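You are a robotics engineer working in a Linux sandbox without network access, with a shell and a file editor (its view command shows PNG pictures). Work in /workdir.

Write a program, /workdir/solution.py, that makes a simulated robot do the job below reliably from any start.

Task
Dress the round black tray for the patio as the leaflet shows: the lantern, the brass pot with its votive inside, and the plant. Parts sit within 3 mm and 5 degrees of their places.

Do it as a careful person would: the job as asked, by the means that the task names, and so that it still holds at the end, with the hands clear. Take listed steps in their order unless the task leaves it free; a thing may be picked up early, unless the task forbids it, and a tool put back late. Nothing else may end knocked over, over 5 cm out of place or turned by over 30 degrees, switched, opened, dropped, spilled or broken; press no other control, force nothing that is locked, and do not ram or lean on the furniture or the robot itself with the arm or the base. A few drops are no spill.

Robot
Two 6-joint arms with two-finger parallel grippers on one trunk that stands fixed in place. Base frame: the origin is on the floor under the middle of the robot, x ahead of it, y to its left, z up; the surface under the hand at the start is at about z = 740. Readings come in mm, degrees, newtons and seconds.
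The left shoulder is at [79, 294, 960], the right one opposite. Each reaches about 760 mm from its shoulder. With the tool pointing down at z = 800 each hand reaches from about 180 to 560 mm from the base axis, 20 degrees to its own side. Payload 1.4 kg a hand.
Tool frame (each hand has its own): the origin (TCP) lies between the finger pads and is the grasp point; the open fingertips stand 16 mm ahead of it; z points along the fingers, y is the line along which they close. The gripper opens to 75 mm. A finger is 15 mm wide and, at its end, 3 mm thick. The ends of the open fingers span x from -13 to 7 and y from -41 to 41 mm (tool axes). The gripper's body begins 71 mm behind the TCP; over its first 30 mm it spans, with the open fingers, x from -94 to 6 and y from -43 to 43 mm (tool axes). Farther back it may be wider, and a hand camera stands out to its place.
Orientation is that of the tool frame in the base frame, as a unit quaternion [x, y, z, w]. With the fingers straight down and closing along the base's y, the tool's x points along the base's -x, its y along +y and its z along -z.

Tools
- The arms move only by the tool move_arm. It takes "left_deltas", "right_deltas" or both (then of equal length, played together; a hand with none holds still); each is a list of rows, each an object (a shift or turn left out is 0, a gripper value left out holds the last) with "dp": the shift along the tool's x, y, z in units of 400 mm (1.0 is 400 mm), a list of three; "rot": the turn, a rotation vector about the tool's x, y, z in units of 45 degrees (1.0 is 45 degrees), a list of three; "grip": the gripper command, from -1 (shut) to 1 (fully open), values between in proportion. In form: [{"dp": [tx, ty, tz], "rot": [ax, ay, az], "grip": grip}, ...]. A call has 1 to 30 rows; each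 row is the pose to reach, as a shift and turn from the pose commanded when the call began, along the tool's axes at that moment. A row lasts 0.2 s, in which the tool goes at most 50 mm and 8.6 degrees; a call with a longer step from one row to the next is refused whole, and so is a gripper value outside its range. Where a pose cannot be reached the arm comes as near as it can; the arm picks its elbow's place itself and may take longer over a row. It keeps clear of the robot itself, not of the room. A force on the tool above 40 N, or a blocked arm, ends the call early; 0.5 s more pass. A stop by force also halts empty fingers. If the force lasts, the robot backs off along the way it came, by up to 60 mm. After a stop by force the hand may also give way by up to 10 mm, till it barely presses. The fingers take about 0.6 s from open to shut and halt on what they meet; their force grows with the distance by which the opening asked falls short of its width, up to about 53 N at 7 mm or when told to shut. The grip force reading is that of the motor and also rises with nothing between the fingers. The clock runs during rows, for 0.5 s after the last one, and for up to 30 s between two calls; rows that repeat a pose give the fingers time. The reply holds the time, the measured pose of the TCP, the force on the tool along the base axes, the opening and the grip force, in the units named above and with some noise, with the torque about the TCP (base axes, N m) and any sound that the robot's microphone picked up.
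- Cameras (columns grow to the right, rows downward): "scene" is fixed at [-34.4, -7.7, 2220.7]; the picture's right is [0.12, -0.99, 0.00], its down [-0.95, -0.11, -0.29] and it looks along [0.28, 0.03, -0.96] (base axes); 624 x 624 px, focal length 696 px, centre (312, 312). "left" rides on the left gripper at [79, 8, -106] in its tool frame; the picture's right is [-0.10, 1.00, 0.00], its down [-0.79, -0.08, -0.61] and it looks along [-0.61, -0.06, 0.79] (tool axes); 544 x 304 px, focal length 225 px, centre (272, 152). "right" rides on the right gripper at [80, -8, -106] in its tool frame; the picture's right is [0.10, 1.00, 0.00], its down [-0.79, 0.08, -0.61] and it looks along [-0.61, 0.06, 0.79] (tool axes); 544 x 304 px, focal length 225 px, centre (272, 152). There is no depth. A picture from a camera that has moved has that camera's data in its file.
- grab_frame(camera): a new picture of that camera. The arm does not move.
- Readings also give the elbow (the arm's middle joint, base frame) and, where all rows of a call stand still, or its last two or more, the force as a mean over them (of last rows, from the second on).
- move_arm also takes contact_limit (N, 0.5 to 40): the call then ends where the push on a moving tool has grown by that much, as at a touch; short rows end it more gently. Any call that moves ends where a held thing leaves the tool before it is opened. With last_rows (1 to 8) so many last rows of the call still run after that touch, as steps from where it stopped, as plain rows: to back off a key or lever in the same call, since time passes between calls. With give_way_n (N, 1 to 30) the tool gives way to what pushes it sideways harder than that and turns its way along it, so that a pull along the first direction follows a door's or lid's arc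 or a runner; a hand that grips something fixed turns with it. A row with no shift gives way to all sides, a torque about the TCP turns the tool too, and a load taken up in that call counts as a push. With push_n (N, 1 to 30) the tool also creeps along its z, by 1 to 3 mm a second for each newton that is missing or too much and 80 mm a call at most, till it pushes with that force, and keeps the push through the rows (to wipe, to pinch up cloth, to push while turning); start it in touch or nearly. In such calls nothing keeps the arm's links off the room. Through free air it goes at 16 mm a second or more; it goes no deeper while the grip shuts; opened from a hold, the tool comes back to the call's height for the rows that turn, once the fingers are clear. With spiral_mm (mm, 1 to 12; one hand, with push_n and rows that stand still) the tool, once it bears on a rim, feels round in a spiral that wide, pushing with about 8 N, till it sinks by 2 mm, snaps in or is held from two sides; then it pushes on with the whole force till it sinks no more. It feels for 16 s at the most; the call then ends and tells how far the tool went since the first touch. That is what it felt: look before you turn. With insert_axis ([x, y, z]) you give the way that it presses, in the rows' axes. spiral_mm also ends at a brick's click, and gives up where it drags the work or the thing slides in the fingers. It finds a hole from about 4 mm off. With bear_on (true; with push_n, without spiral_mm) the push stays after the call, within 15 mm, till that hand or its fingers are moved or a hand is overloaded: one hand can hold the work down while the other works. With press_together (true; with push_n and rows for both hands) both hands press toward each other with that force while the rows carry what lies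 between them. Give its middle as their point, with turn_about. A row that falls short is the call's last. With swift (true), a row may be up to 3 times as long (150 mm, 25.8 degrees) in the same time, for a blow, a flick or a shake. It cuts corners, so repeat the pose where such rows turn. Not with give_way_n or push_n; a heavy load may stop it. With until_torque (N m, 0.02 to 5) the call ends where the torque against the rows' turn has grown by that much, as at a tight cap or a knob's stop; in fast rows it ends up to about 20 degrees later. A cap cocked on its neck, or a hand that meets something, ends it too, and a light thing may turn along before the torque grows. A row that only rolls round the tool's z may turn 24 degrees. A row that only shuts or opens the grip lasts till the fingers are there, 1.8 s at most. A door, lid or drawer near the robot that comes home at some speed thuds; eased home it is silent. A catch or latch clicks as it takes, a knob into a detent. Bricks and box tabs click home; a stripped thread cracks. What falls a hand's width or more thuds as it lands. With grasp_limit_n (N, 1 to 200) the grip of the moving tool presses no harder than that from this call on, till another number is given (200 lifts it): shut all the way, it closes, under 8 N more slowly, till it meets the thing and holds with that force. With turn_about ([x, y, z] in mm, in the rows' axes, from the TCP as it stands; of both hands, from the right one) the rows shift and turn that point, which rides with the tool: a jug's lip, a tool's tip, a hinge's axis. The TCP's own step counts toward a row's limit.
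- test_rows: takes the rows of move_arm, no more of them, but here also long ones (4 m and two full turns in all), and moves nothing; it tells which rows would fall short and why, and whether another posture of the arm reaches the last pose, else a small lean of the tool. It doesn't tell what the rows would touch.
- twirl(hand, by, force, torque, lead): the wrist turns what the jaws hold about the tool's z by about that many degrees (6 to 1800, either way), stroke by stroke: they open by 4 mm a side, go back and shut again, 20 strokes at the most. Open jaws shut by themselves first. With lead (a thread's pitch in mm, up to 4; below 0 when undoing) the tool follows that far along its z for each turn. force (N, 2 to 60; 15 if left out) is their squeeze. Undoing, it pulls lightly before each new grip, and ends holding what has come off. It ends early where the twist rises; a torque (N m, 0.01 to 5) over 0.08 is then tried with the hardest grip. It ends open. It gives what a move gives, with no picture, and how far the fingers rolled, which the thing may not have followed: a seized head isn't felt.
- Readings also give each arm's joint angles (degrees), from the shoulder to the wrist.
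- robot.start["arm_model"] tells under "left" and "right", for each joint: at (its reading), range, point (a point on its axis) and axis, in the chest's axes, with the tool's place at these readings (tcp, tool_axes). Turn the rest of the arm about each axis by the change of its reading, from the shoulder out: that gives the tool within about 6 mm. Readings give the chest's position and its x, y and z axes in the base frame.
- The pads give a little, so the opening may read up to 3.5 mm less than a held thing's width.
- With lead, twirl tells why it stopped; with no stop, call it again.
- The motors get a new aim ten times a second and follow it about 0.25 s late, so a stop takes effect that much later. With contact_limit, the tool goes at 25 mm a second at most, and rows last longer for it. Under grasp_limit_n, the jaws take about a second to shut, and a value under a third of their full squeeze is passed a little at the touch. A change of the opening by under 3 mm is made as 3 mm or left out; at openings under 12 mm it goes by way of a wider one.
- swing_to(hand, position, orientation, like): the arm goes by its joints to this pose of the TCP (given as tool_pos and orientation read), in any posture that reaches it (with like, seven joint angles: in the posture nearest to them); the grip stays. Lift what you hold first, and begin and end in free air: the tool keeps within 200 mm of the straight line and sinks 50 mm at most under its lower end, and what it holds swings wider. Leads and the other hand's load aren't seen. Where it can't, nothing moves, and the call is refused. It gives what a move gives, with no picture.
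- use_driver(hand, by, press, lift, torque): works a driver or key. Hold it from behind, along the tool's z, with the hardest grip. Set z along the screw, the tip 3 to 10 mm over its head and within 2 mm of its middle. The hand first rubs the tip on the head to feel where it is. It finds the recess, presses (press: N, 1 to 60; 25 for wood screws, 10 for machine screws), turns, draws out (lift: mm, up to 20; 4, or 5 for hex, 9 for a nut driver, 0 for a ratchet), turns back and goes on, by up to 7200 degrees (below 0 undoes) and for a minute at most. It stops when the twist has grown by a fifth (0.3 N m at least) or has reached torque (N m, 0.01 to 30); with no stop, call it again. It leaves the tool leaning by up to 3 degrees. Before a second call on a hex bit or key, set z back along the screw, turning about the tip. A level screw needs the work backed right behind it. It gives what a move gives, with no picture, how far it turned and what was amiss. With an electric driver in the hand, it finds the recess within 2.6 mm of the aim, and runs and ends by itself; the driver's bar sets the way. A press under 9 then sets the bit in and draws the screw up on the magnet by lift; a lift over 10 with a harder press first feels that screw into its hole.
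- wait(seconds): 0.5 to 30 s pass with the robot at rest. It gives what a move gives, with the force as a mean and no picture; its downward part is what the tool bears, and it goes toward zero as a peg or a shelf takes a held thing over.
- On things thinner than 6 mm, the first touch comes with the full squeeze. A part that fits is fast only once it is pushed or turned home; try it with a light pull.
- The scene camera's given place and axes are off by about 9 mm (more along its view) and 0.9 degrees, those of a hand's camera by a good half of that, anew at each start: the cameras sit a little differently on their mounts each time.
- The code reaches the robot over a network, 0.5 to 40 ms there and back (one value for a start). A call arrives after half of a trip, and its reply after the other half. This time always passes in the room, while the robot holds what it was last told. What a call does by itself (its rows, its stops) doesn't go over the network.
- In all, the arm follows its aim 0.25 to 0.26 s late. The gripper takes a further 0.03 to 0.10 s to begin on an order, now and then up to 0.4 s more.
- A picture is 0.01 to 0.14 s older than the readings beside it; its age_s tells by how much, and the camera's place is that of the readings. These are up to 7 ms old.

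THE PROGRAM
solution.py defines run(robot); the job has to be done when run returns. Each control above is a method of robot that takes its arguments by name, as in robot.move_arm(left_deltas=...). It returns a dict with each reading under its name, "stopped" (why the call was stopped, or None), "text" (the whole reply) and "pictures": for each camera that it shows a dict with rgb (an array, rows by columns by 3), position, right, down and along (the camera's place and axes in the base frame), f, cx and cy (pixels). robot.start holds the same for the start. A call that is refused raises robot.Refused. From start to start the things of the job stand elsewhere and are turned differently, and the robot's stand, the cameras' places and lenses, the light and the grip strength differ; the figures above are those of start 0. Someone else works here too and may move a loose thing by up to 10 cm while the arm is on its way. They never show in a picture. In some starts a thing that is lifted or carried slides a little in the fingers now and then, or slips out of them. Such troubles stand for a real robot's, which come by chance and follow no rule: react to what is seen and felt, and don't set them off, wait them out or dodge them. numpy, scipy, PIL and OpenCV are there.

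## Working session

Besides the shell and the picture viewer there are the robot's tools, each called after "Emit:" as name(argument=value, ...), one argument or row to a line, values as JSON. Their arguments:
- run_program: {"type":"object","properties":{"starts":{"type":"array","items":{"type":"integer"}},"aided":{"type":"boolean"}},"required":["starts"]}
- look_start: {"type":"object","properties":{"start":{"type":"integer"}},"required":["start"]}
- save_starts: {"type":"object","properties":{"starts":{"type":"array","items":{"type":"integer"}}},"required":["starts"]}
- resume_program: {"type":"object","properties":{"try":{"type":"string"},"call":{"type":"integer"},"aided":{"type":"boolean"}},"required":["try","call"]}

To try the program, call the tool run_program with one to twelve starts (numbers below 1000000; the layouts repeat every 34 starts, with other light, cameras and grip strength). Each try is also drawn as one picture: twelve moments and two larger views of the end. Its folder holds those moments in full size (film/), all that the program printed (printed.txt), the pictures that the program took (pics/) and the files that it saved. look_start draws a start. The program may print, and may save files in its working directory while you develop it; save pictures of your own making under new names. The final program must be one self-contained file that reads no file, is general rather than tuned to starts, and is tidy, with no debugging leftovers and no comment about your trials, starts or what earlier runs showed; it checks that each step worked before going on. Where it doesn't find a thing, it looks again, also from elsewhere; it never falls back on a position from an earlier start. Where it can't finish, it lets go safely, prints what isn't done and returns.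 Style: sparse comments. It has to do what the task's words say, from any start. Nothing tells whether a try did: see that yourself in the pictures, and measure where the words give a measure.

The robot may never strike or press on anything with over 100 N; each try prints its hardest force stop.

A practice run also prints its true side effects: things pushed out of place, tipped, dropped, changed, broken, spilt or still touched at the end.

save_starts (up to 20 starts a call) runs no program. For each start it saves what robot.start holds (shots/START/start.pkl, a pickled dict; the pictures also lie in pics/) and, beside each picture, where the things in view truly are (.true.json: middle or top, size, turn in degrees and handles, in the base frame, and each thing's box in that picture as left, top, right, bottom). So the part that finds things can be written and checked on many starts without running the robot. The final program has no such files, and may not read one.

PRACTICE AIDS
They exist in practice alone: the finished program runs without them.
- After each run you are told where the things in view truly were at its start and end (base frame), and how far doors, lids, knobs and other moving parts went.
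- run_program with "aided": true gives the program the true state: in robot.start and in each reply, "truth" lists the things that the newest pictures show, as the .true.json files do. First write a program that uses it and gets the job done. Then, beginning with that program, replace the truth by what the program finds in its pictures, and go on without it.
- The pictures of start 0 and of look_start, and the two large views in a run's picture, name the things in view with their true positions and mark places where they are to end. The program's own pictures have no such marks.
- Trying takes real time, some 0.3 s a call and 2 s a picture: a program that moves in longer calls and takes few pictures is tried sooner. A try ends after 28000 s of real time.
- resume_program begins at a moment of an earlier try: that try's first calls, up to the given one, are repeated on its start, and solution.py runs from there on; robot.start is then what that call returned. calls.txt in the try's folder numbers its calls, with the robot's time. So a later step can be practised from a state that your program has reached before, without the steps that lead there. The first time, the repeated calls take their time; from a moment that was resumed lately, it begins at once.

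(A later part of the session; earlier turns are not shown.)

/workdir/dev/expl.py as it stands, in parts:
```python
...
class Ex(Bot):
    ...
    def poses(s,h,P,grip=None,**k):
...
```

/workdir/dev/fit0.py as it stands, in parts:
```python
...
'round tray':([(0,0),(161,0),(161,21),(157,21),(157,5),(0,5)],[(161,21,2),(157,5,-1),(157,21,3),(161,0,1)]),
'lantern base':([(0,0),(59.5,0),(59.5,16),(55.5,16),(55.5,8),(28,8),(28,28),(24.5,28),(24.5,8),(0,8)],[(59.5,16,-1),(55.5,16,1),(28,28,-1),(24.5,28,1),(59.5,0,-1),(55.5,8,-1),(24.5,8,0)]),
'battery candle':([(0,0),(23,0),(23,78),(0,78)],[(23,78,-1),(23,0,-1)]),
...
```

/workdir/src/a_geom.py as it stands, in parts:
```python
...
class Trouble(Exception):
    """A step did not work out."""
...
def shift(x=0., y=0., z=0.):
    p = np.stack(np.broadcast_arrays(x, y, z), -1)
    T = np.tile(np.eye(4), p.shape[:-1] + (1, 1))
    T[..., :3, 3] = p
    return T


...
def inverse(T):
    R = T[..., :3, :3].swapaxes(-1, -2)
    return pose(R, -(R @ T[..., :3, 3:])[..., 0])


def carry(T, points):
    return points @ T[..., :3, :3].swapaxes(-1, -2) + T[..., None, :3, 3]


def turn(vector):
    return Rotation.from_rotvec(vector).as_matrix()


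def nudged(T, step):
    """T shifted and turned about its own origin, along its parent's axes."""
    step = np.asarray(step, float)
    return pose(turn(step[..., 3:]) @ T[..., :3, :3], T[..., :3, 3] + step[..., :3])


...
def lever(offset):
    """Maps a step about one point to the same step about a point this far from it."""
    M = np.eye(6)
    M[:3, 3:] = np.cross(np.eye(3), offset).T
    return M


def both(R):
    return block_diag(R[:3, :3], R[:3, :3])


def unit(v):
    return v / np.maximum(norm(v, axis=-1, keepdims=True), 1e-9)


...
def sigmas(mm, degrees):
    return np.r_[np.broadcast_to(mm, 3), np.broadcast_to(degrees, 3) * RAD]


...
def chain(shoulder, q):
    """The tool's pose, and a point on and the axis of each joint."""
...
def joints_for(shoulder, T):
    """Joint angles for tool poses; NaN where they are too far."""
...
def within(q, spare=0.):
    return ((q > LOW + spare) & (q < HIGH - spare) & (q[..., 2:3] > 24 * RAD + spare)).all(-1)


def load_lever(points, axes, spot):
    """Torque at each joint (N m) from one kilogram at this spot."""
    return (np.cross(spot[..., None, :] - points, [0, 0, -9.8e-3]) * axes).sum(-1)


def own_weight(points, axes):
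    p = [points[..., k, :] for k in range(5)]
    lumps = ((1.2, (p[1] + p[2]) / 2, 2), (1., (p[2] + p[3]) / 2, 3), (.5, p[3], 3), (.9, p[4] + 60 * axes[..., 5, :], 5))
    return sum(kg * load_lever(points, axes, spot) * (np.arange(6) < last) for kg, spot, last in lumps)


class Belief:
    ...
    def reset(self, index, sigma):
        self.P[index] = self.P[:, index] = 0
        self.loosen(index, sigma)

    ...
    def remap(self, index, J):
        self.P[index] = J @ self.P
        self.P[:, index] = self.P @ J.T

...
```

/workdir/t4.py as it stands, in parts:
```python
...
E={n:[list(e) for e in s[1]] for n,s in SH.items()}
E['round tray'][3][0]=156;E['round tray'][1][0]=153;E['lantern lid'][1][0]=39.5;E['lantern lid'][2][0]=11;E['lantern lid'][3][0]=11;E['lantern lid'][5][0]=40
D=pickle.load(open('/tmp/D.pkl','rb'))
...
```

```bash
cd /workdir && cat > src/b_shapes.py <<'E'


# ---------------------------------------------------------------- shapes

FOCAL, CENTRE, WIDTH, HEIGHT = 224.7, np.array([271.5, 151.5]), 544, 304
TINTS = np.float32([[1, -.5, -.5], [-1, -.5, -.7], [.5, -.5, 1], [.15, 0, 1], [0, 1, -.6], [0, -1, .1]])
PALE, DARK, BRASS, GOLD, PINK, GREEN = range(6)
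ALL, NEAR, FAR = 0, 1, -1
IN, OUT, EITHER = 1, -1, 0


class Shape:
    """A profile, revolved about z or drawn out along y, and the edges that show in a picture.

    rings: radius, height, tint, the side that has the tint, the arc that shows[, centre x, y].
    walls: radius and height at both ends, tint. lines: two ends, tint; the tint lies to the left.
    """
    PAD, CELL = 40., .5

    def __init__(self, profile, rings=(), walls=(), lines=(), depth=None, paint=(), kg=0.):
        self.profile = np.array(profile, float)
        self.rings, self.walls, self.lines, self.depth, self.paint, self.kg = rings, walls, lines, depth, paint, kg
        self.radius, self.height = abs(self.profile[:, 0]).max(), self.profile[:, 1].max()
        self.span = np.sqrt(self.radius ** 2 + self.height ** 2 / 4 + (depth or 0) ** 2 / 4)
        self.corner = np.array([-self.radius, 0]) - self.PAD
        cells = ((np.array([self.radius, self.height]) + self.PAD - self.corner) / self.CELL).astype(int)
        solid = np.zeros(cells[::-1] + 1, np.uint8)
        for side in (1,) if depth else (1, -1):
            cv2.fillPoly(solid, [np.int32(np.round((self.profile * [side, 1] - self.corner) / self.CELL))], 1)
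        self.field = (cv2.distanceTransform(1 - solid, cv2.DIST_L2, 5)
                      - cv2.distanceTransform(solid, cv2.DIST_L2, 5) + solid) * self.CELL
        rim = subdivide(self.profile, 14)
        self.skin = np.vstack([circle(r, z, np.linspace(0, 2 * np.pi, int(r / 2.5) + 2)[1:]) for r, z in rim if r >= 0])

    def distance(self, p):
        across = p[..., X] if self.depth else np.hypot(p[..., X], p[..., Y])
        u, v = (across - self.corner[0]) / self.CELL + .5, (p[..., Z] - self.corner[1]) / self.CELL + .5
        i, j = np.clip(u, 0, self.field.shape[1] - 1), np.clip(v, 0, self.field.shape[0] - 1)
        d = self.field[j.astype(int), i.astype(int)] + .7 * self.CELL * np.maximum(abs(u - i), abs(v - j))
        return np.maximum(d, abs(p[..., Y]) - self.depth / 2) if self.depth else d

    def edges(self, T):
        """Points, directions, tints and sides of the edges that face a camera; T is the pose it sees."""
        eye = inverse(T)[:3, 3]
        bearing, rows = np.arctan2(eye[Y], eye[X]), []

        def count(length, middle, most):
            return int(np.clip(length * FOCAL / norm(eye - middle) / 3, 4, most))

        def add(points, along, tint, side):
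            rows.append(np.c_[points, along + 0 * points, np.tile([tint, side], (len(points), 1))])

        for r, z, tint, side, arc, *centre in self.rings:
            middle = np.r_[centre or (0, 0), z]
            a = bearing + np.linspace(0, 2 * np.pi, max(10, count(2 * np.pi * r, middle, 140)), endpoint=False)
            out = circle(1, 0, a)
            sight = unit(eye - middle - r * out)
            keep = (sight[:, Z] > .2) & (arc * (sight * out).sum(1) >= 0)
            add((middle + r * out)[keep], np.cross([0, 0, 1], out[keep]), tint, side)
        for r0, z0, r1, z1, tint in self.walls:
            aside = np.hypot(eye[X], eye[Y])
            if aside > 1.5 * max(r0, r1):
                length = np.hypot(r1 - r0, z1 - z0) * aside / norm(eye - [0, 0, z1])
                f = np.linspace(0, 1, count(length, [0, 0, z1], 30))[:, None]
                for side in (1, -1):
                    a = bearing + side * np.arccos(r0 / aside)
                    ends = circle(r0, z0, a), circle(r1, z1, a)
                    add(ends[0] + f * (ends[1] - ends[0]), side * unit(ends[1] - ends[0]), tint, IN)
        for a, b, tint in self.lines:
            a, b = np.array(a, float), np.array(b, float)
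            n = count(norm(b - a), (a + b) / 2, 40)
            add(a + (np.arange(n)[:, None] + .5) / n * (b - a), unit(b - a), tint, IN)
        return np.vstack(rows)

    def hides(self, points, eye, start, skin):
        """Which of these points, given in its own frame, it hides from the eye."""
        sight = unit(eye - points)
        middle = [0, 0, self.height / 2] - points
        nearest = (middle * sight).sum(1)
        hidden = (norm(middle - nearest[:, None] * sight, axis=1) < self.span) & (nearest > -self.span)
        if hidden.any():
            t = np.maximum(nearest[hidden] - self.span, start)[:, None] + np.arange(0, 2 * self.span, max(1.5, 2 * skin))
            inside = self.distance(points[hidden, None] + sight[hidden, None] * t[..., None]) < skin
            hidden[hidden] = (inside & (t < norm(eye - points[hidden], axis=1)[:, None])).any(1)
        return hidden


def circle(r, z, a):
    return np.stack([r * np.cos(a), r * np.sin(a), z + 0 * a], -1)


def subdivide(points, step):
    points = np.asarray(points, float)
    parts = [np.linspace(a, b, int(norm(b - a) / step) + 1, endpoint=False) for a, b in zip(points, points[1:])]
    return np.vstack(parts + [points[-1:]])


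def outline(corners, tint):
    return [(a, b, tint) for a, b in zip(corners, corners[1:])]


HOLES = circle(33.5, 78., (45 + 90 * np.arange(4)) * RAD)
SOCKETS = circle(59.5, 40., (45 + 90 * np.arange(4)) * RAD)
FINGER = np.array([[-42, 0, -37.9], [-16.7, 0, 1.6], [-4.5, 0, 15.4], [5.7, 0, 15.3], [7.2, 2.1, 14.1],
                   [9.3, 5.7, -15.4], [12.5, 18.1, -53.8], [17.4, 15.1, -63.2]])
OPEN = 75.

SHAPES = {
    'tray': Shape(
        [(0, 0), (159.5, 0), (161, 19.5), (157.5, 19.5), (156, 6), (0, 6)],
        [(160.7, 18, DARK, IN, FAR), (159, 3.5, DARK, IN, NEAR), (155, 8.3, PALE, IN, FAR)],
        paint=[(130, 6, 'black'), (60, 6, 'black')]),
    'lantern base': Shape(
        [(0, 0), (56, 0), (59.5, 4), (59.5, 15.5), (55.3, 15.5), (55.3, 7), (28.2, 7), (28.2, 27.5), (24, 27.5), (24, 7), (0, 7)],
        [(59.25, 15.3, PALE, IN, ALL), (55.15, 14.7, PALE, OUT, FAR), (28.2, 27.3, PALE, IN, ALL), (24, 27, PALE, OUT, ALL)],
        paint=[(52, 10, 'white'), (35, 10, 'white'), (4, 20, 'white')], kg=.15),
    'candle': Shape(
        [(0, 0), (23, 0), (23, 79.5), (4, 78), (3, 90), (0, 90)],
        [(22.4, 79.5, PALE, IN, FAR), (22.9, 1.3, PALE, IN, NEAR)], [(23, 6, 23, 76, PALE)],
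        paint=[(14, 79, 'cream'), (14, 40, 'cream'), (14, 5, 'cream')], kg=.08),
    'sleeve': Shape(
        [(48.2, 0), (54, 0), (54, 149.5), (48.2, 149.5), (48.2, 0)],
        [(54.1, 149.2, PALE, IN, ALL), (48.2, 149.4, PALE, OUT, ALL), (53.8, .9, PALE, IN, NEAR)], [(54, 5, 54, 145, PALE)],
        paint=[(51, 149, 'white')], kg=.2),
    'lantern lid': Shape(
        [(0, 0), (47, 0), (47, 6), (55, 6), (55, 10.5), (41, 15), (40, 21), (9, 25), (11, 27), (11, 42.5), (0, 42.5)],
        [(55.3, 10.2, PALE, IN, ALL), (40.1, 20.7, PALE, IN, NEAR), (41.2, 16.8, PALE, OUT, NEAR),
         (11.4, 41, PALE, OUT, FAR), (10.9, 26.3, PALE, OUT, NEAR)],
        paint=[(48, 12, 'white'), (30, 22, 'white'), (5, 42, 'black')], kg=.1),
    'pot': Shape(
        [(0, 0), (42, 0), (52, 16), (52.5, 61.5), (48.6, 61.5), (48.6, 20), (41, 4.5), (23, 4.5), (23, 12), (21, 12), (21, 4.5), (0, 4.5)],
        [(52.3, 61.3, BRASS, IN, ALL), (48.6, 61.3, BRASS, OUT, ALL), (41.4, 5, BRASS, IN, FAR),
         (22.1, 12, BRASS, OUT, FAR), (20.4, 5.6, BRASS, IN, FAR)],
        paint=[(46, 60, 'brass'), (25, 30, 'brass')], kg=.2),
    'votive': Shape(
        [(0, 0), (20, 0), (20, 43.5), (17.5, 43.5), (17.5, 37), (0, 37)],
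        [(19.8, 43, PINK, IN, FAR), (17.8, 37.3, PALE, IN, FAR), (17.6, 43, PALE, IN, NEAR), (19.5, .8, PINK, IN, NEAR)],
        [(20, 4, 20, 40, PINK)], paint=[(18.5, 42, 'pink'), (7, 40, 'cream')], kg=.05),
    'pot lid': Shape(
        [(0, 0), (47.5, 0), (47.5, 5), (52.3, 5), (52.3, 9.5), (30, 21), (5, 27), (8, 31), (8, 44), (0, 44.5)],
        [(52.1, 9.5, GOLD, IN, ALL), (6.7, 42.5, BRASS, IN, ALL)],
        paint=[(45, 12, 'brass'), (22, 22, 'brass')], kg=.1),
    'planter': Shape(
        [(0, 0), (53, 0), (56.3, 97), (51.1, 97), (51.1, 77.5), (0, 77.5)],
        [(56.6, 96.7, PALE, IN, ALL), (51.1, 96.6, PALE, OUT, ALL)]
        + [(r, z, PALE, side, ALL, x, y) for x, y, z in HOLES for r, side in ((7.2, IN), (4.4, OUT))],
        paint=[(53.8, 97, 'white'), (12, 80, 'moss')], kg=.4),
    'sprig': Shape(
        [(0, 0), (3.5, 2), (3.5, 62), (17, 72), (22, 90), (22, 118), (12, 136), (0, 138)],
        walls=[(3.5, 5, 3.5, 55, GREEN)], kg=.02),
    'block': Shape(
        [(-55, 0), (55, 0), (55, 40), (-55, 40)], depth=110,
        lines=outline([(55, 55, 40), (-55, 55, 40), (-55, -55, 40), (55, -55, 40), (55, 55, 40)], PALE),
        rings=[(4.6, z, PALE, OUT, ALL, x, y) for x, y, z in SOCKETS],
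        paint=[(48, 40, 'white'), (20, 40, 'white')]),
    'leaflet': Shape(
        [(0, 0), (193, 0), (193, 4), (134, 4), (134, 265)], depth=420,
        lines=outline([(80, 210, 158), (0, 210, 1), (0, -210, 1), (80, -210, 158)], PALE)),
    'hand': Shape(
        [(0, 0), (1, 0), (1, 1)],
        lines=outline((FINGER + [0, OPEN / 2, 0])[::-1], DARK) + outline((FINGER + [0, OPEN / 2, 0]) * [1, -1, 1], DARK)),
}
E
cat > src/c_arm.py <<'E'


# ---------------------------------------------------------------- arms

MOUNTS = {'left': (-28.441, -31.367, 91.766), 'right': (-30.581, -27.72, 81.083)}
ZERO, WOBBLE, LASH, FLEX, FOOT, LENS = (slice(6 * k, 6 * k + 6) for k in range(6))
WOBBLE_SIZE = np.array([.06, .06, .07, .12, .12, .1]) * RAD
STIFFNESS = np.array([80., 80, 80, 10, 10, 10])


class Friction:
    """Learns how far each joint's command has to lead the joint."""

    def __init__(self):
        self.x = np.r_[np.zeros(6), .33, .45, .3, 1, 1, 1, 0, -.03, -.04, 0, -.5, 0, 0, .125, .16, .35, .1, 0, 0]
        self.P = np.diag(np.r_[[.12] * 6, .08, [.15] * 5, 0, .02, .02, .2, .3, 0, 0, .025, .025, .2, .2, 0, 0] ** 2)

    @staticmethod
    def terms(way, torque, per_kg):
        diagonal = [np.eye(6) * v[..., None] for v in (1 + 0 * way, way, torque, way * abs(torque))]
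        return np.concatenate(diagonal + [-(per_kg / STIFFNESS / RAD)[..., None]], -1)

    def expect_load(self, kg):
        self.x[-1] = kg
        self.P[-1] = self.P[:, -1] = 0
        self.P[-1, -1] = (kg / 2) ** 2

    def learn(self, terms, lead, travel):
        self.P[:6, :6] += np.diag(np.full(6, .02 ** 2 + .07 ** 2 * min(travel, 1)))
        noise = .17 ** 2 + (lead - terms @ self.x) ** 2 / 6
        gain = self.P @ terms.T @ np.linalg.inv(terms @ self.P @ terms.T + np.diag(noise))
        self.x += gain @ (lead - terms @ self.x)
        self.P -= gain @ terms @ self.P


class Arm:
    """One arm: where it truly is, and moves that make up for its friction."""

    def __init__(self, job, name):
        self.job, self.name, self.side = job, name, 1 if name == 'left' else -1
        self.shoulder = np.array([60., 300. * self.side, 960.])
        self.error = np.zeros(36)
        self.error[LASH] = np.array([-.17, -.07, -.03, -.07, -.09, -.08]) * RAD
        self.error[FLEX] = np.array([0, .07, .05, .7, 1., 0]) * RAD
        self.error[FOOT] = sigmas((6, 0, -2), (0, -1, 0))
        self.index = job.belief.add(self, np.r_[
            np.array([.8, .8, .8, 2.5, 1.5, 1.5]) * RAD, WOBBLE_SIZE, np.full(6, .05 * RAD),
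            np.array([0, .06, .08, .3, .4, 0]) * RAD, sigmas((7, 2, 3), (.4, .6, 0)), sigmas((4.5, 3, 6), .45)])
        start = job.robot.start
        self.q = self.command = self.reading(start)
        self.width, self.opening = start[name + '_width'], OPEN
        camera = np.r_[start['pictures'][name]['position'], 1]
        self.mount = pose(turn(np.array(MOUNTS[name]) * RAD), (inverse(chain(self.shoulder, self.q)[0]) @ camera)[:3])
        self.lash = np.zeros(6)
        self.friction = Friction()
        self.held = None
        self.hand_looks = 0

    def nudge(self, step):
        self.error += step

    def reading(self, reply):
        a, s = reply[self.name + '_joint angles'], -self.side
        q = np.array([s * a[0], a[1], a[3], a[4], s * (90 - a[5]), s * a[6]]) * RAD
        T, points, axes = chain(self.shoulder, q)
        J = np.cross(axes, T[:3, 3] - points).T
        return q + J.T @ np.linalg.solve(J @ J.T + 30 ** 2 * 20 * np.eye(3), reply[self.name + '_tool_pos'] - T[:3, 3])

    def torques(self, q):
        T, points, axes = chain(self.shoulder, q)
        spot = self.held.T @ [0, 0, self.held.shape.height / 2, 1] if self.held else np.array([0, 0, 0, 1.])
        per_kg = load_lever(points, axes, (T @ spot)[..., :3])
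        return own_weight(points, axes) + (self.held.shape.kg if self.held else 0) * per_kg, per_kg

    def slack(self, q, lash):
        e = self.error
        return e[ZERO] + e[WOBBLE] + e[LASH] * lash + e[FLEX] * self.torques(q)[0]

    def footing(self):
        return nudged(shift(*self.shoulder), self.error[FOOT]) @ shift(*-self.shoulder)

    def links(self, q, lash=0.):
        T, points, axes = chain(self.shoulder, q + self.slack(q, lash))
        foot = self.footing()
        return foot @ T, carry(foot, points), axes @ foot[:3, :3].T

    def tool(self):
        return self.links(self.q, self.lash)[0]

    def lens(self):
        return nudged(self.mount, self.error[LENS])

    def camera(self):
        return self.tool() @ self.lens()

    def solve(self, T, lash=0.):
        """The readings at which the tool truly has these poses."""
        bent = joints_for(self.shoulder, inverse(self.footing()) @ T)
        return bent - self.slack(bent - self.slack(bent, lash), lash)

    def jacobian(self, spot, with_lens=False):
        """How a spot that rides on the tool, or on the camera, depends on all estimates."""
        T, points, axes = self.links(self.q, self.lash)
        joints = np.c_[np.cross(axes, spot - points), axes].T
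        lens = lever(spot - (T @ self.lens())[:3, 3]) @ both(T) * with_lens
        J = np.zeros((6, len(self.job.belief.P)))
        J[:, self.index] = np.hstack([joints, joints, joints * self.lash, joints * self.torques(self.q)[0],
                                      lever(spot - points[0]), lens])
        return J

    def moved(self, q, via=()):
        """Follows the play in the joints to a new reading, and lets the local calibration fade."""
        for step in np.diff([self.q, *via, q], axis=0):
            self.lash = np.clip(self.lash + step / (.2 * RAD), -1, 1)
        keep = np.exp(-norm(q - self.q) / (35 * RAD))
        P, index = self.job.belief.P, self.index[WOBBLE]
        P[index] *= keep
        P[:, index] *= keep
        self.job.belief.loosen(index, WOBBLE_SIZE * np.sqrt(1 - keep ** 2))
        self.error[WOBBLE] *= keep
        self.q = q

    def send(self, commands, opening=None, **limits):
        """Plays joint commands, one to a row. False if the robot cut them short."""
        if opening is not None:
            self.opening = opening
        commands = np.clip(commands, LOW - 2.2 * RAD, HIGH + 2.2 * RAD)
        for first in range(0, len(commands), 30):
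            part = commands[first:first + 30]
            steps = inverse(chain(self.shoulder, self.command)[0]) @ chain(self.shoulder, part)[0]
            turns = Rotation.from_matrix(steps[:, :3, :3]).as_rotvec() / (45 * RAD)
            rows = [{'dp': (T[:3, 3] / 400).tolist(), 'rot': w.tolist(), 'grip': 2 * self.opening / OPEN - 1}
                    for T, w in zip(steps, turns)]
            self.reply = self.job.robot.move_arm(**{self.name + '_deltas': rows}, **limits)
            self.command, self.width = part[-1], self.reply[self.name + '_width']
            short = any('out of reach' in key for key in self.reply)
            if short or self.reply['stopped']:
                dbg('CUT', self.name, self.reply['text'][:300], [k for k in self.reply if 'reach' in k])
                self.command = self.reading(self.reply)
                return False
        return True

    def play(self, path, opening=None, touching=False, hold=1):
        """Follows joint readings, one to a row, with the commands leading by the friction."""
        path = np.vstack([self.q, path])
        steps = np.diff(path, axis=0)
        way = np.sign(steps) * (abs(steps).sum(0) > .08 * RAD)
        way = np.vstack([way[:1], way])
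        for k in range(1, len(way)):
            way[k] = np.where(abs(steps[k - 1]) > .003 * RAD, way[k], way[k - 1])
        commands = path + Friction.terms(way, *self.torques(path)) @ self.friction.x * RAD
        rows = [self.command]
        for u in commands:
            size = gap(*chain(self.shoulder, np.array([u, rows[-1]]))[0])
            n = int(max(norm(size[:3]) / 46, norm(size[3:]) / (8 * RAD))) + 1
            rows.extend(np.linspace(rows[-1], u, n + 1)[1:])
        done = self.send(rows[1:] + rows[-1:] * hold, opening)
        q = self.reading(self.reply)
        run = np.where(np.logical_and.accumulate((way[1:] == way[-1])[::-1])[::-1], steps, 0).sum(0)
        ran = way[-1] * (run + q - path[-1]) > .15 * RAD
        self.moved(q, [q - run - q + path[-1]] if done and len(steps) > 1 and (abs(run - steps.sum(0)) > .1 * RAD).any() else ())
        if not done:
            raise Trouble(f'the {self.name} arm was stopped')
        if not touching:
            terms = Friction.terms(way[-1], *self.torques(q))
            self.friction.learn(terms[ran], (self.command - q)[ran] / RAD, norm(path[-1] - path[0]))
        dbg('play', self.name[0], len(rows), 'q', q / RAD, 'err', (q - path[-1]) / RAD, 'way', way[-1].astype(int), level=2)

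    def travel(self, legs, speed=40., opening=None, touching=False):
        """Runs along legs of closely spaced joint readings, easing in and out of each."""
        path = []
        for leg in legs:
            T = chain(self.shoulder, leg)[0]
            length = np.maximum(norm(np.diff(T[:, :3, 3], axis=0), axis=1), norm(np.diff(leg, axis=0), axis=1) * 330)
            along = np.r_[0, np.cumsum(length + 1e-9)]
            pace = np.minimum(np.arange(int(along[-1] / speed) + 3) + 1, 3.)
            f = np.cumsum(np.minimum(pace, pace[::-1]))
            path.append(np.column_stack([np.interp(f / f[-1] * along[-1], along, joint) for joint in leg.T]))
        self.play(np.vstack(path), opening, touching)

    def line(self, goal, start=None):
        """Joint readings along the straight line to a tool pose."""
        start = self.tool() if start is None else start
        step = gap(goal, start)
        n = int(max(norm(step[:3]) / 12, norm(step[3:]) / (4 * RAD))) + 2
        return self.solve(nudged(start, np.linspace(0, 1, n)[:, None] * step))

    def glide(self, goal, speed=2., touching=False):
        """A slow straight move that ends as exactly at a tool pose as the joints allow."""
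        start, end = self.tool(), self.solve(goal, self.lash)
        end = self.solve(goal, np.clip(self.lash + (end - self.q) / (.2 * RAD), -1, 1))
        step = gap(goal, start)
        f = np.linspace(0, 1, int(np.clip(max(norm(step[:3]), 200 * norm(step[3:])) / speed, 3, 26)) + 1)[:, None]
        path = self.solve(nudged(start, f * step))
        if not np.isfinite(path).all() or not within(end, -2 * RAD):
            raise Trouble(f'the {self.name} arm cannot reach that far')
        self.play((path + (1 - f) * (self.q - path[0]) + f * (end - path[-1]))[1:], touching=touching)

    def grip(self, opening, newtons=200):
        """Sets the fingers, with the joints relaxed to the middle of their friction."""
        rest = self.q + Friction.terms(np.zeros(6), *self.torques(self.q)) @ self.friction.x * RAD
        done = self.send(np.linspace(self.command, rest, 3)[[1, 2, 2, 2, 2, 2]], opening, grasp_limit_n=newtons)
        self.moved(self.reading(self.reply))
        if not done:
            raise Trouble(f'the {self.name} hand was stopped')
E
cat > src/d_vision.py <<'E'


# ---------------------------------------------------------------- seeing

class Thing:
    """A thing and its pose: in the room, or in the tool frame of the arm that holds it."""

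    def __init__(self, belief, name):
        self.belief, self.name, self.shape = belief, name, SHAPES[name]
        self.index = belief.add(self, np.zeros(6))
        self.T = self.holder = None
        self.missed = 0

    def nudge(self, step):
        if self.T is not None:
            self.T = nudged(self.T, step)

    def put(self, T, sigma):
        self.T, self.holder, self.missed = T, None, 0
        self.belief.reset(self.index, sigma)

    def pose(self):
        return self.holder.tool() @ self.T if self.holder else self.T

    def spot(self):
        return self.pose()[:3, 3]

    def tilt(self):
        return np.arccos(np.clip(self.pose()[Z, Z], -1, 1))

    def jacobian(self):
        J = self.holder.jacobian(self.spot()) if self.holder else np.zeros((6, len(self.belief.P)))
        J[:, self.index] = both(self.holder.tool()) if self.holder else np.eye(6)
        return J

    def loosen(self, mm, degrees=0., about=None):
        """Allows for a shift along the room's axes, and for a turn about some point."""
        axes = lever(np.zeros(3) if about is None else self.spot() - about)
        self.belief.loosen(self.index, sigmas(mm, degrees), both(self.holder.tool()).T @ axes if self.holder else axes)

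    def hand_to(self, arm):
        """From now on it rides with this arm, or with None stands in the room."""
        T, J = self.pose(), self.jacobian()
        if arm:
            J = both(arm.tool()).T @ (J - arm.jacobian(T[:3, 3]))
            T = inverse(arm.tool()) @ T
            arm.held = self
            arm.friction.expect_load(self.shape.kg)
        elif self.holder:
            self.holder.held = None
            self.holder.friction.expect_load(0)
        self.belief.remap(self.index, J)
        self.T, self.holder = T, arm


def pixels(points):
    return points[..., :2] / np.maximum(points[..., 2:], 1.) * FOCAL + CENTRE


def sample(image, uv, how=cv2.INTER_LINEAR):
    flat = np.float32(uv).reshape(-1, uv.shape[-2], 2)
    out = [cv2.remap(image, flat[k:k + 30000], None, how) for k in range(0, len(flat), 30000)]
    return np.concatenate(out).reshape(uv.shape[:-1] + image.shape[2:])


class Fit:
    """A pose in the camera frame, its information matrix and how well its edges matched."""

    def __init__(self, T, H, count, match):
        self.T, self.H, self.count, self.match = T, H, count, match


class View:
    """One picture from a hand camera."""

    def __init__(self, rgb, arm):
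        self.arm, self.rgb = arm, rgb
        self.lab = cv2.GaussianBlur(cv2.cvtColor(np.float32(rgb) / 255, cv2.COLOR_RGB2Lab), (0, 0), .7)
        self.slopes = {}
        self.free = np.ones((HEIGHT, WIDTH), np.uint8)
        self.fits = {}
        self.camera = arm.camera()

    def mask_hand(self):
        T, half = inverse(self.arm.lens()), self.arm.width / 2
        finger = np.vstack([FINGER, [[-60, 0, -60], [12, 0, -63]]]) + [0, half, 0]
        rail = np.array([[x, y, z] for x, z in ((12, -61), (17, -64), (12, -100), (-60, -100)) for y in (-half - 20, half + 20)])
        for points in (finger[[0, 1, 2, 3, 4, 5, 9, 8]], finger[[0, 5, 6, 7, 9, 8]], rail):
            for side in (1, -1):
                cv2.fillConvexPoly(self.free, cv2.convexHull(np.int32(pixels(carry(T, points * [1, side, 1])) + .5)), 0)
        self.free = cv2.erode(self.free, np.ones((7, 7), np.uint8), borderValue=0)

    def shows(self, points):
        return (points[..., Z] > 25) & (sample(self.free, pixels(points), cv2.INTER_NEAREST) > 0)

    def slope(self, tint, blur):
        """The direction in which a tint grows, faded out where it hardly does."""
        if (tint, blur) not in self.slopes:
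            image = cv2.GaussianBlur(self.lab @ TINTS[tint], (0, 0), blur)
            g = np.dstack([cv2.Sobel(image, cv2.CV_32F, 1, 0), cv2.Sobel(image, cv2.CV_32F, 0, 1)]) * (blur + .5) / 8
            self.slopes[tint, blur] = g / np.sqrt((g * g).sum(2, keepdims=True) + 3)
        return self.slopes[tint, blur] * self.free[..., None]

    def score(self, edges, poses, blur):
        """How well the edges lie on the picture's, for each of many poses."""
        points = carry(poses, edges[:, :3])
        uv = pixels(points)
        along = unit(pixels(carry(poses, edges[:, :3] + .2 * edges[:, 3:6])) - uv)
        total = np.zeros(uv.shape[:-1])
        for tint in np.unique(edges[:, 6]).astype(int):
            k = edges[:, 6] == tint
            g = sample(self.slope(tint, blur), uv[:, k])
            fit = g[..., 0] * along[:, k, 1] - g[..., 1] * along[:, k, 0]
            total[:, k] = np.where(edges[k, 7] == EITHER, abs(fit), fit * edges[k, 7])
        return np.maximum(total * total * total, -.2), self.shows(points)

    def visible(self, shape, T, others):
        edges = shape.edges(T)
        if len(edges):
            edges = edges[self.shows(carry(T, edges[:, :3]))]
        if len(edges) and shape is not SHAPES['hand']:
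            edges = edges[~shape.hides(edges[:, :3], inverse(T)[:3, 3], 2., -.8)]
        for other, there in others:
            if len(edges):
                back = inverse(there)
                edges = edges[~other.hides(carry(back @ T, edges[:, :3]), back[:3, 3], 4., 1.5)]
        return edges

    def linear(self, edges, T):
        """Each edge point's pixel, its normal there, and how a step of the pose moves it along that."""
        points = carry(T, edges[:, :3])
        uv = pixels(points)
        along = unit(pixels(carry(T, edges[:, :3] + .2 * edges[:, 3:6])) - uv)
        normal = np.c_[along[:, 1], -along[:, 0]]
        g = np.c_[normal, -(normal * points[:, :2]).sum(1) / points[:, Z]] * FOCAL / points[:, 2:]
        return uv, normal, np.c_[g, np.cross(points - T[:3, 3], g)]

    def offsets(self, edges, uv, normal, reach):
        """How far along its normal each edge point lies from the picture's edge, and that edge's strength."""
        s = np.arange(-reach - 1, reach + 1.1, .5)
        lab = sample(self.lab, uv[:, None] + normal[:, None] * s[:, None], cv2.INTER_CUBIC)
        change, s = lab[:, 2:] - lab[:, :-2], s[2:-2]
        size = norm(change, axis=2)
        wanted = (change * TINTS[edges[:, 6].astype(int), None]).sum(2)
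        wanted = np.where(edges[:, 7:] == EITHER, size, np.minimum(size, 3 * wanted * edges[:, 7:]))[:, 1:-1]
        a, b, c = size[:, :-2], size[:, 1:-1], size[:, 2:]
        peaks = np.where((b >= a) & (b >= c), np.maximum(wanted, 0), 0)
        k = np.arange(len(uv)), (np.sqrt(peaks) * np.exp(-(s / reach) ** 2)).argmax(1)
        fine = .25 * (a - c)[k] / np.minimum((a - 2 * b + c)[k], -1e-6)
        return s[k[1]] + np.clip(fine, -.5, .5), peaks[k]

    def search(self, edges, T, S, spread):
        """The best of many poses drawn from the covariance S, which is worth so many pixels."""
        random = np.random.default_rng(0)
        edges = edges[::max(1, len(edges) // 110)]
        values, axes = np.linalg.eigh(S)
        root, best, scale = axes * np.sqrt(np.maximum(values, 0)), np.zeros(6), 1.
        while spread * scale > .5:
            blur = float(np.clip(np.round(spread * scale / 4), .5, 4))
            draws = best + scale * random.normal(size=(int(np.clip(250 * spread * scale, 300, 4000)), 6))
            draws[0] = best
            score = self.score(edges, nudged(T, draws @ root.T), blur)[0].mean(1)
            best, scale = draws[(score - .003 * (draws ** 2).sum(1)).argmax()], scale * .35
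        return nudged(T, root @ best)

    def fit(self, shape, T, S, others=()):
        """Lays a shape's edges on the picture's, starting from the pose T with the covariance S."""
        edges, start = self.visible(shape, T, others), T
        if len(edges) < 14:
            return None
        G = self.linear(edges, T)[2]
        spread = np.percentile(np.sqrt(((G @ S) * G).sum(1)), 80)
        if spread > 1:
            T = self.search(edges, T, S, spread)
            edges = self.visible(shape, T, others)
            if len(edges) < 14:
                return None
        for reach in (3, 2.5, 2, 2, 2):
            uv, normal, G = self.linear(edges, T)
            d, strength = self.offsets(edges, uv, normal, reach)
            weight = np.clip((strength - .8) / 4, 0, 1) / (1 + (d / (.28 * reach)) ** 2) ** 1.5 / .45 ** 2
            swell = edges[:, 7] * weight
            pull, total = G.T @ swell, abs(swell).sum() + 1 / .15 ** 2
            H = G.T @ (G * weight[:, None]) - np.outer(pull, pull) / total
            b = G.T @ (weight * d) - pull * (swell @ d) / total
            off = gap(T, start)
            step = S @ np.linalg.solve(np.eye(6) + H @ S, b + H @ off) - off
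            T, b = nudged(T, step), b - H @ step
        rest = np.linalg.solve(H + np.diag(sigmas(30, 20) ** -2), b)
        fit = Fit(T, H, len(edges), np.mean((abs(d) < .9) & (strength > 1.8)))
        fit.rest, fit.edges = rest, edges
        fit.d, fit.weight, fit.G = d, weight, G  # dbg
        return fit

    def colours(self, wood):
        """Masks of the parts' colours, with the light's cast taken out by the table's colour."""
        rgb = cv2.GaussianBlur(np.float32(self.rgb), (0, 0), 1) * np.float32([.62, .44, .28] / wood)
        h, s, v = cv2.split(cv2.cvtColor(rgb, cv2.COLOR_RGB2HSV))
        masks = {'black': (v < .42) & (s < .4), 'white': (v > .36) & (s < .3),
                 'cream': (v > .4) & (s > .08) & (s < .5) & (h > 34) & (h < 65),
                 'brass': (h > 22) & (h < 62) & ((s > .68) | (h > 41) & (s > .35)),
                 'pink': ((h > 320) | (h < 20)) & (s > .18),
                 'moss': (h > 50) & (h < 110) & (s > .18) & (v < .6),
                 'leaf': (h > 62) & (h < 165) & (s > .3)}
        return {name: np.uint8(mask) * self.free for name, mask in masks.items()}
E
```

```text
(no output)
```

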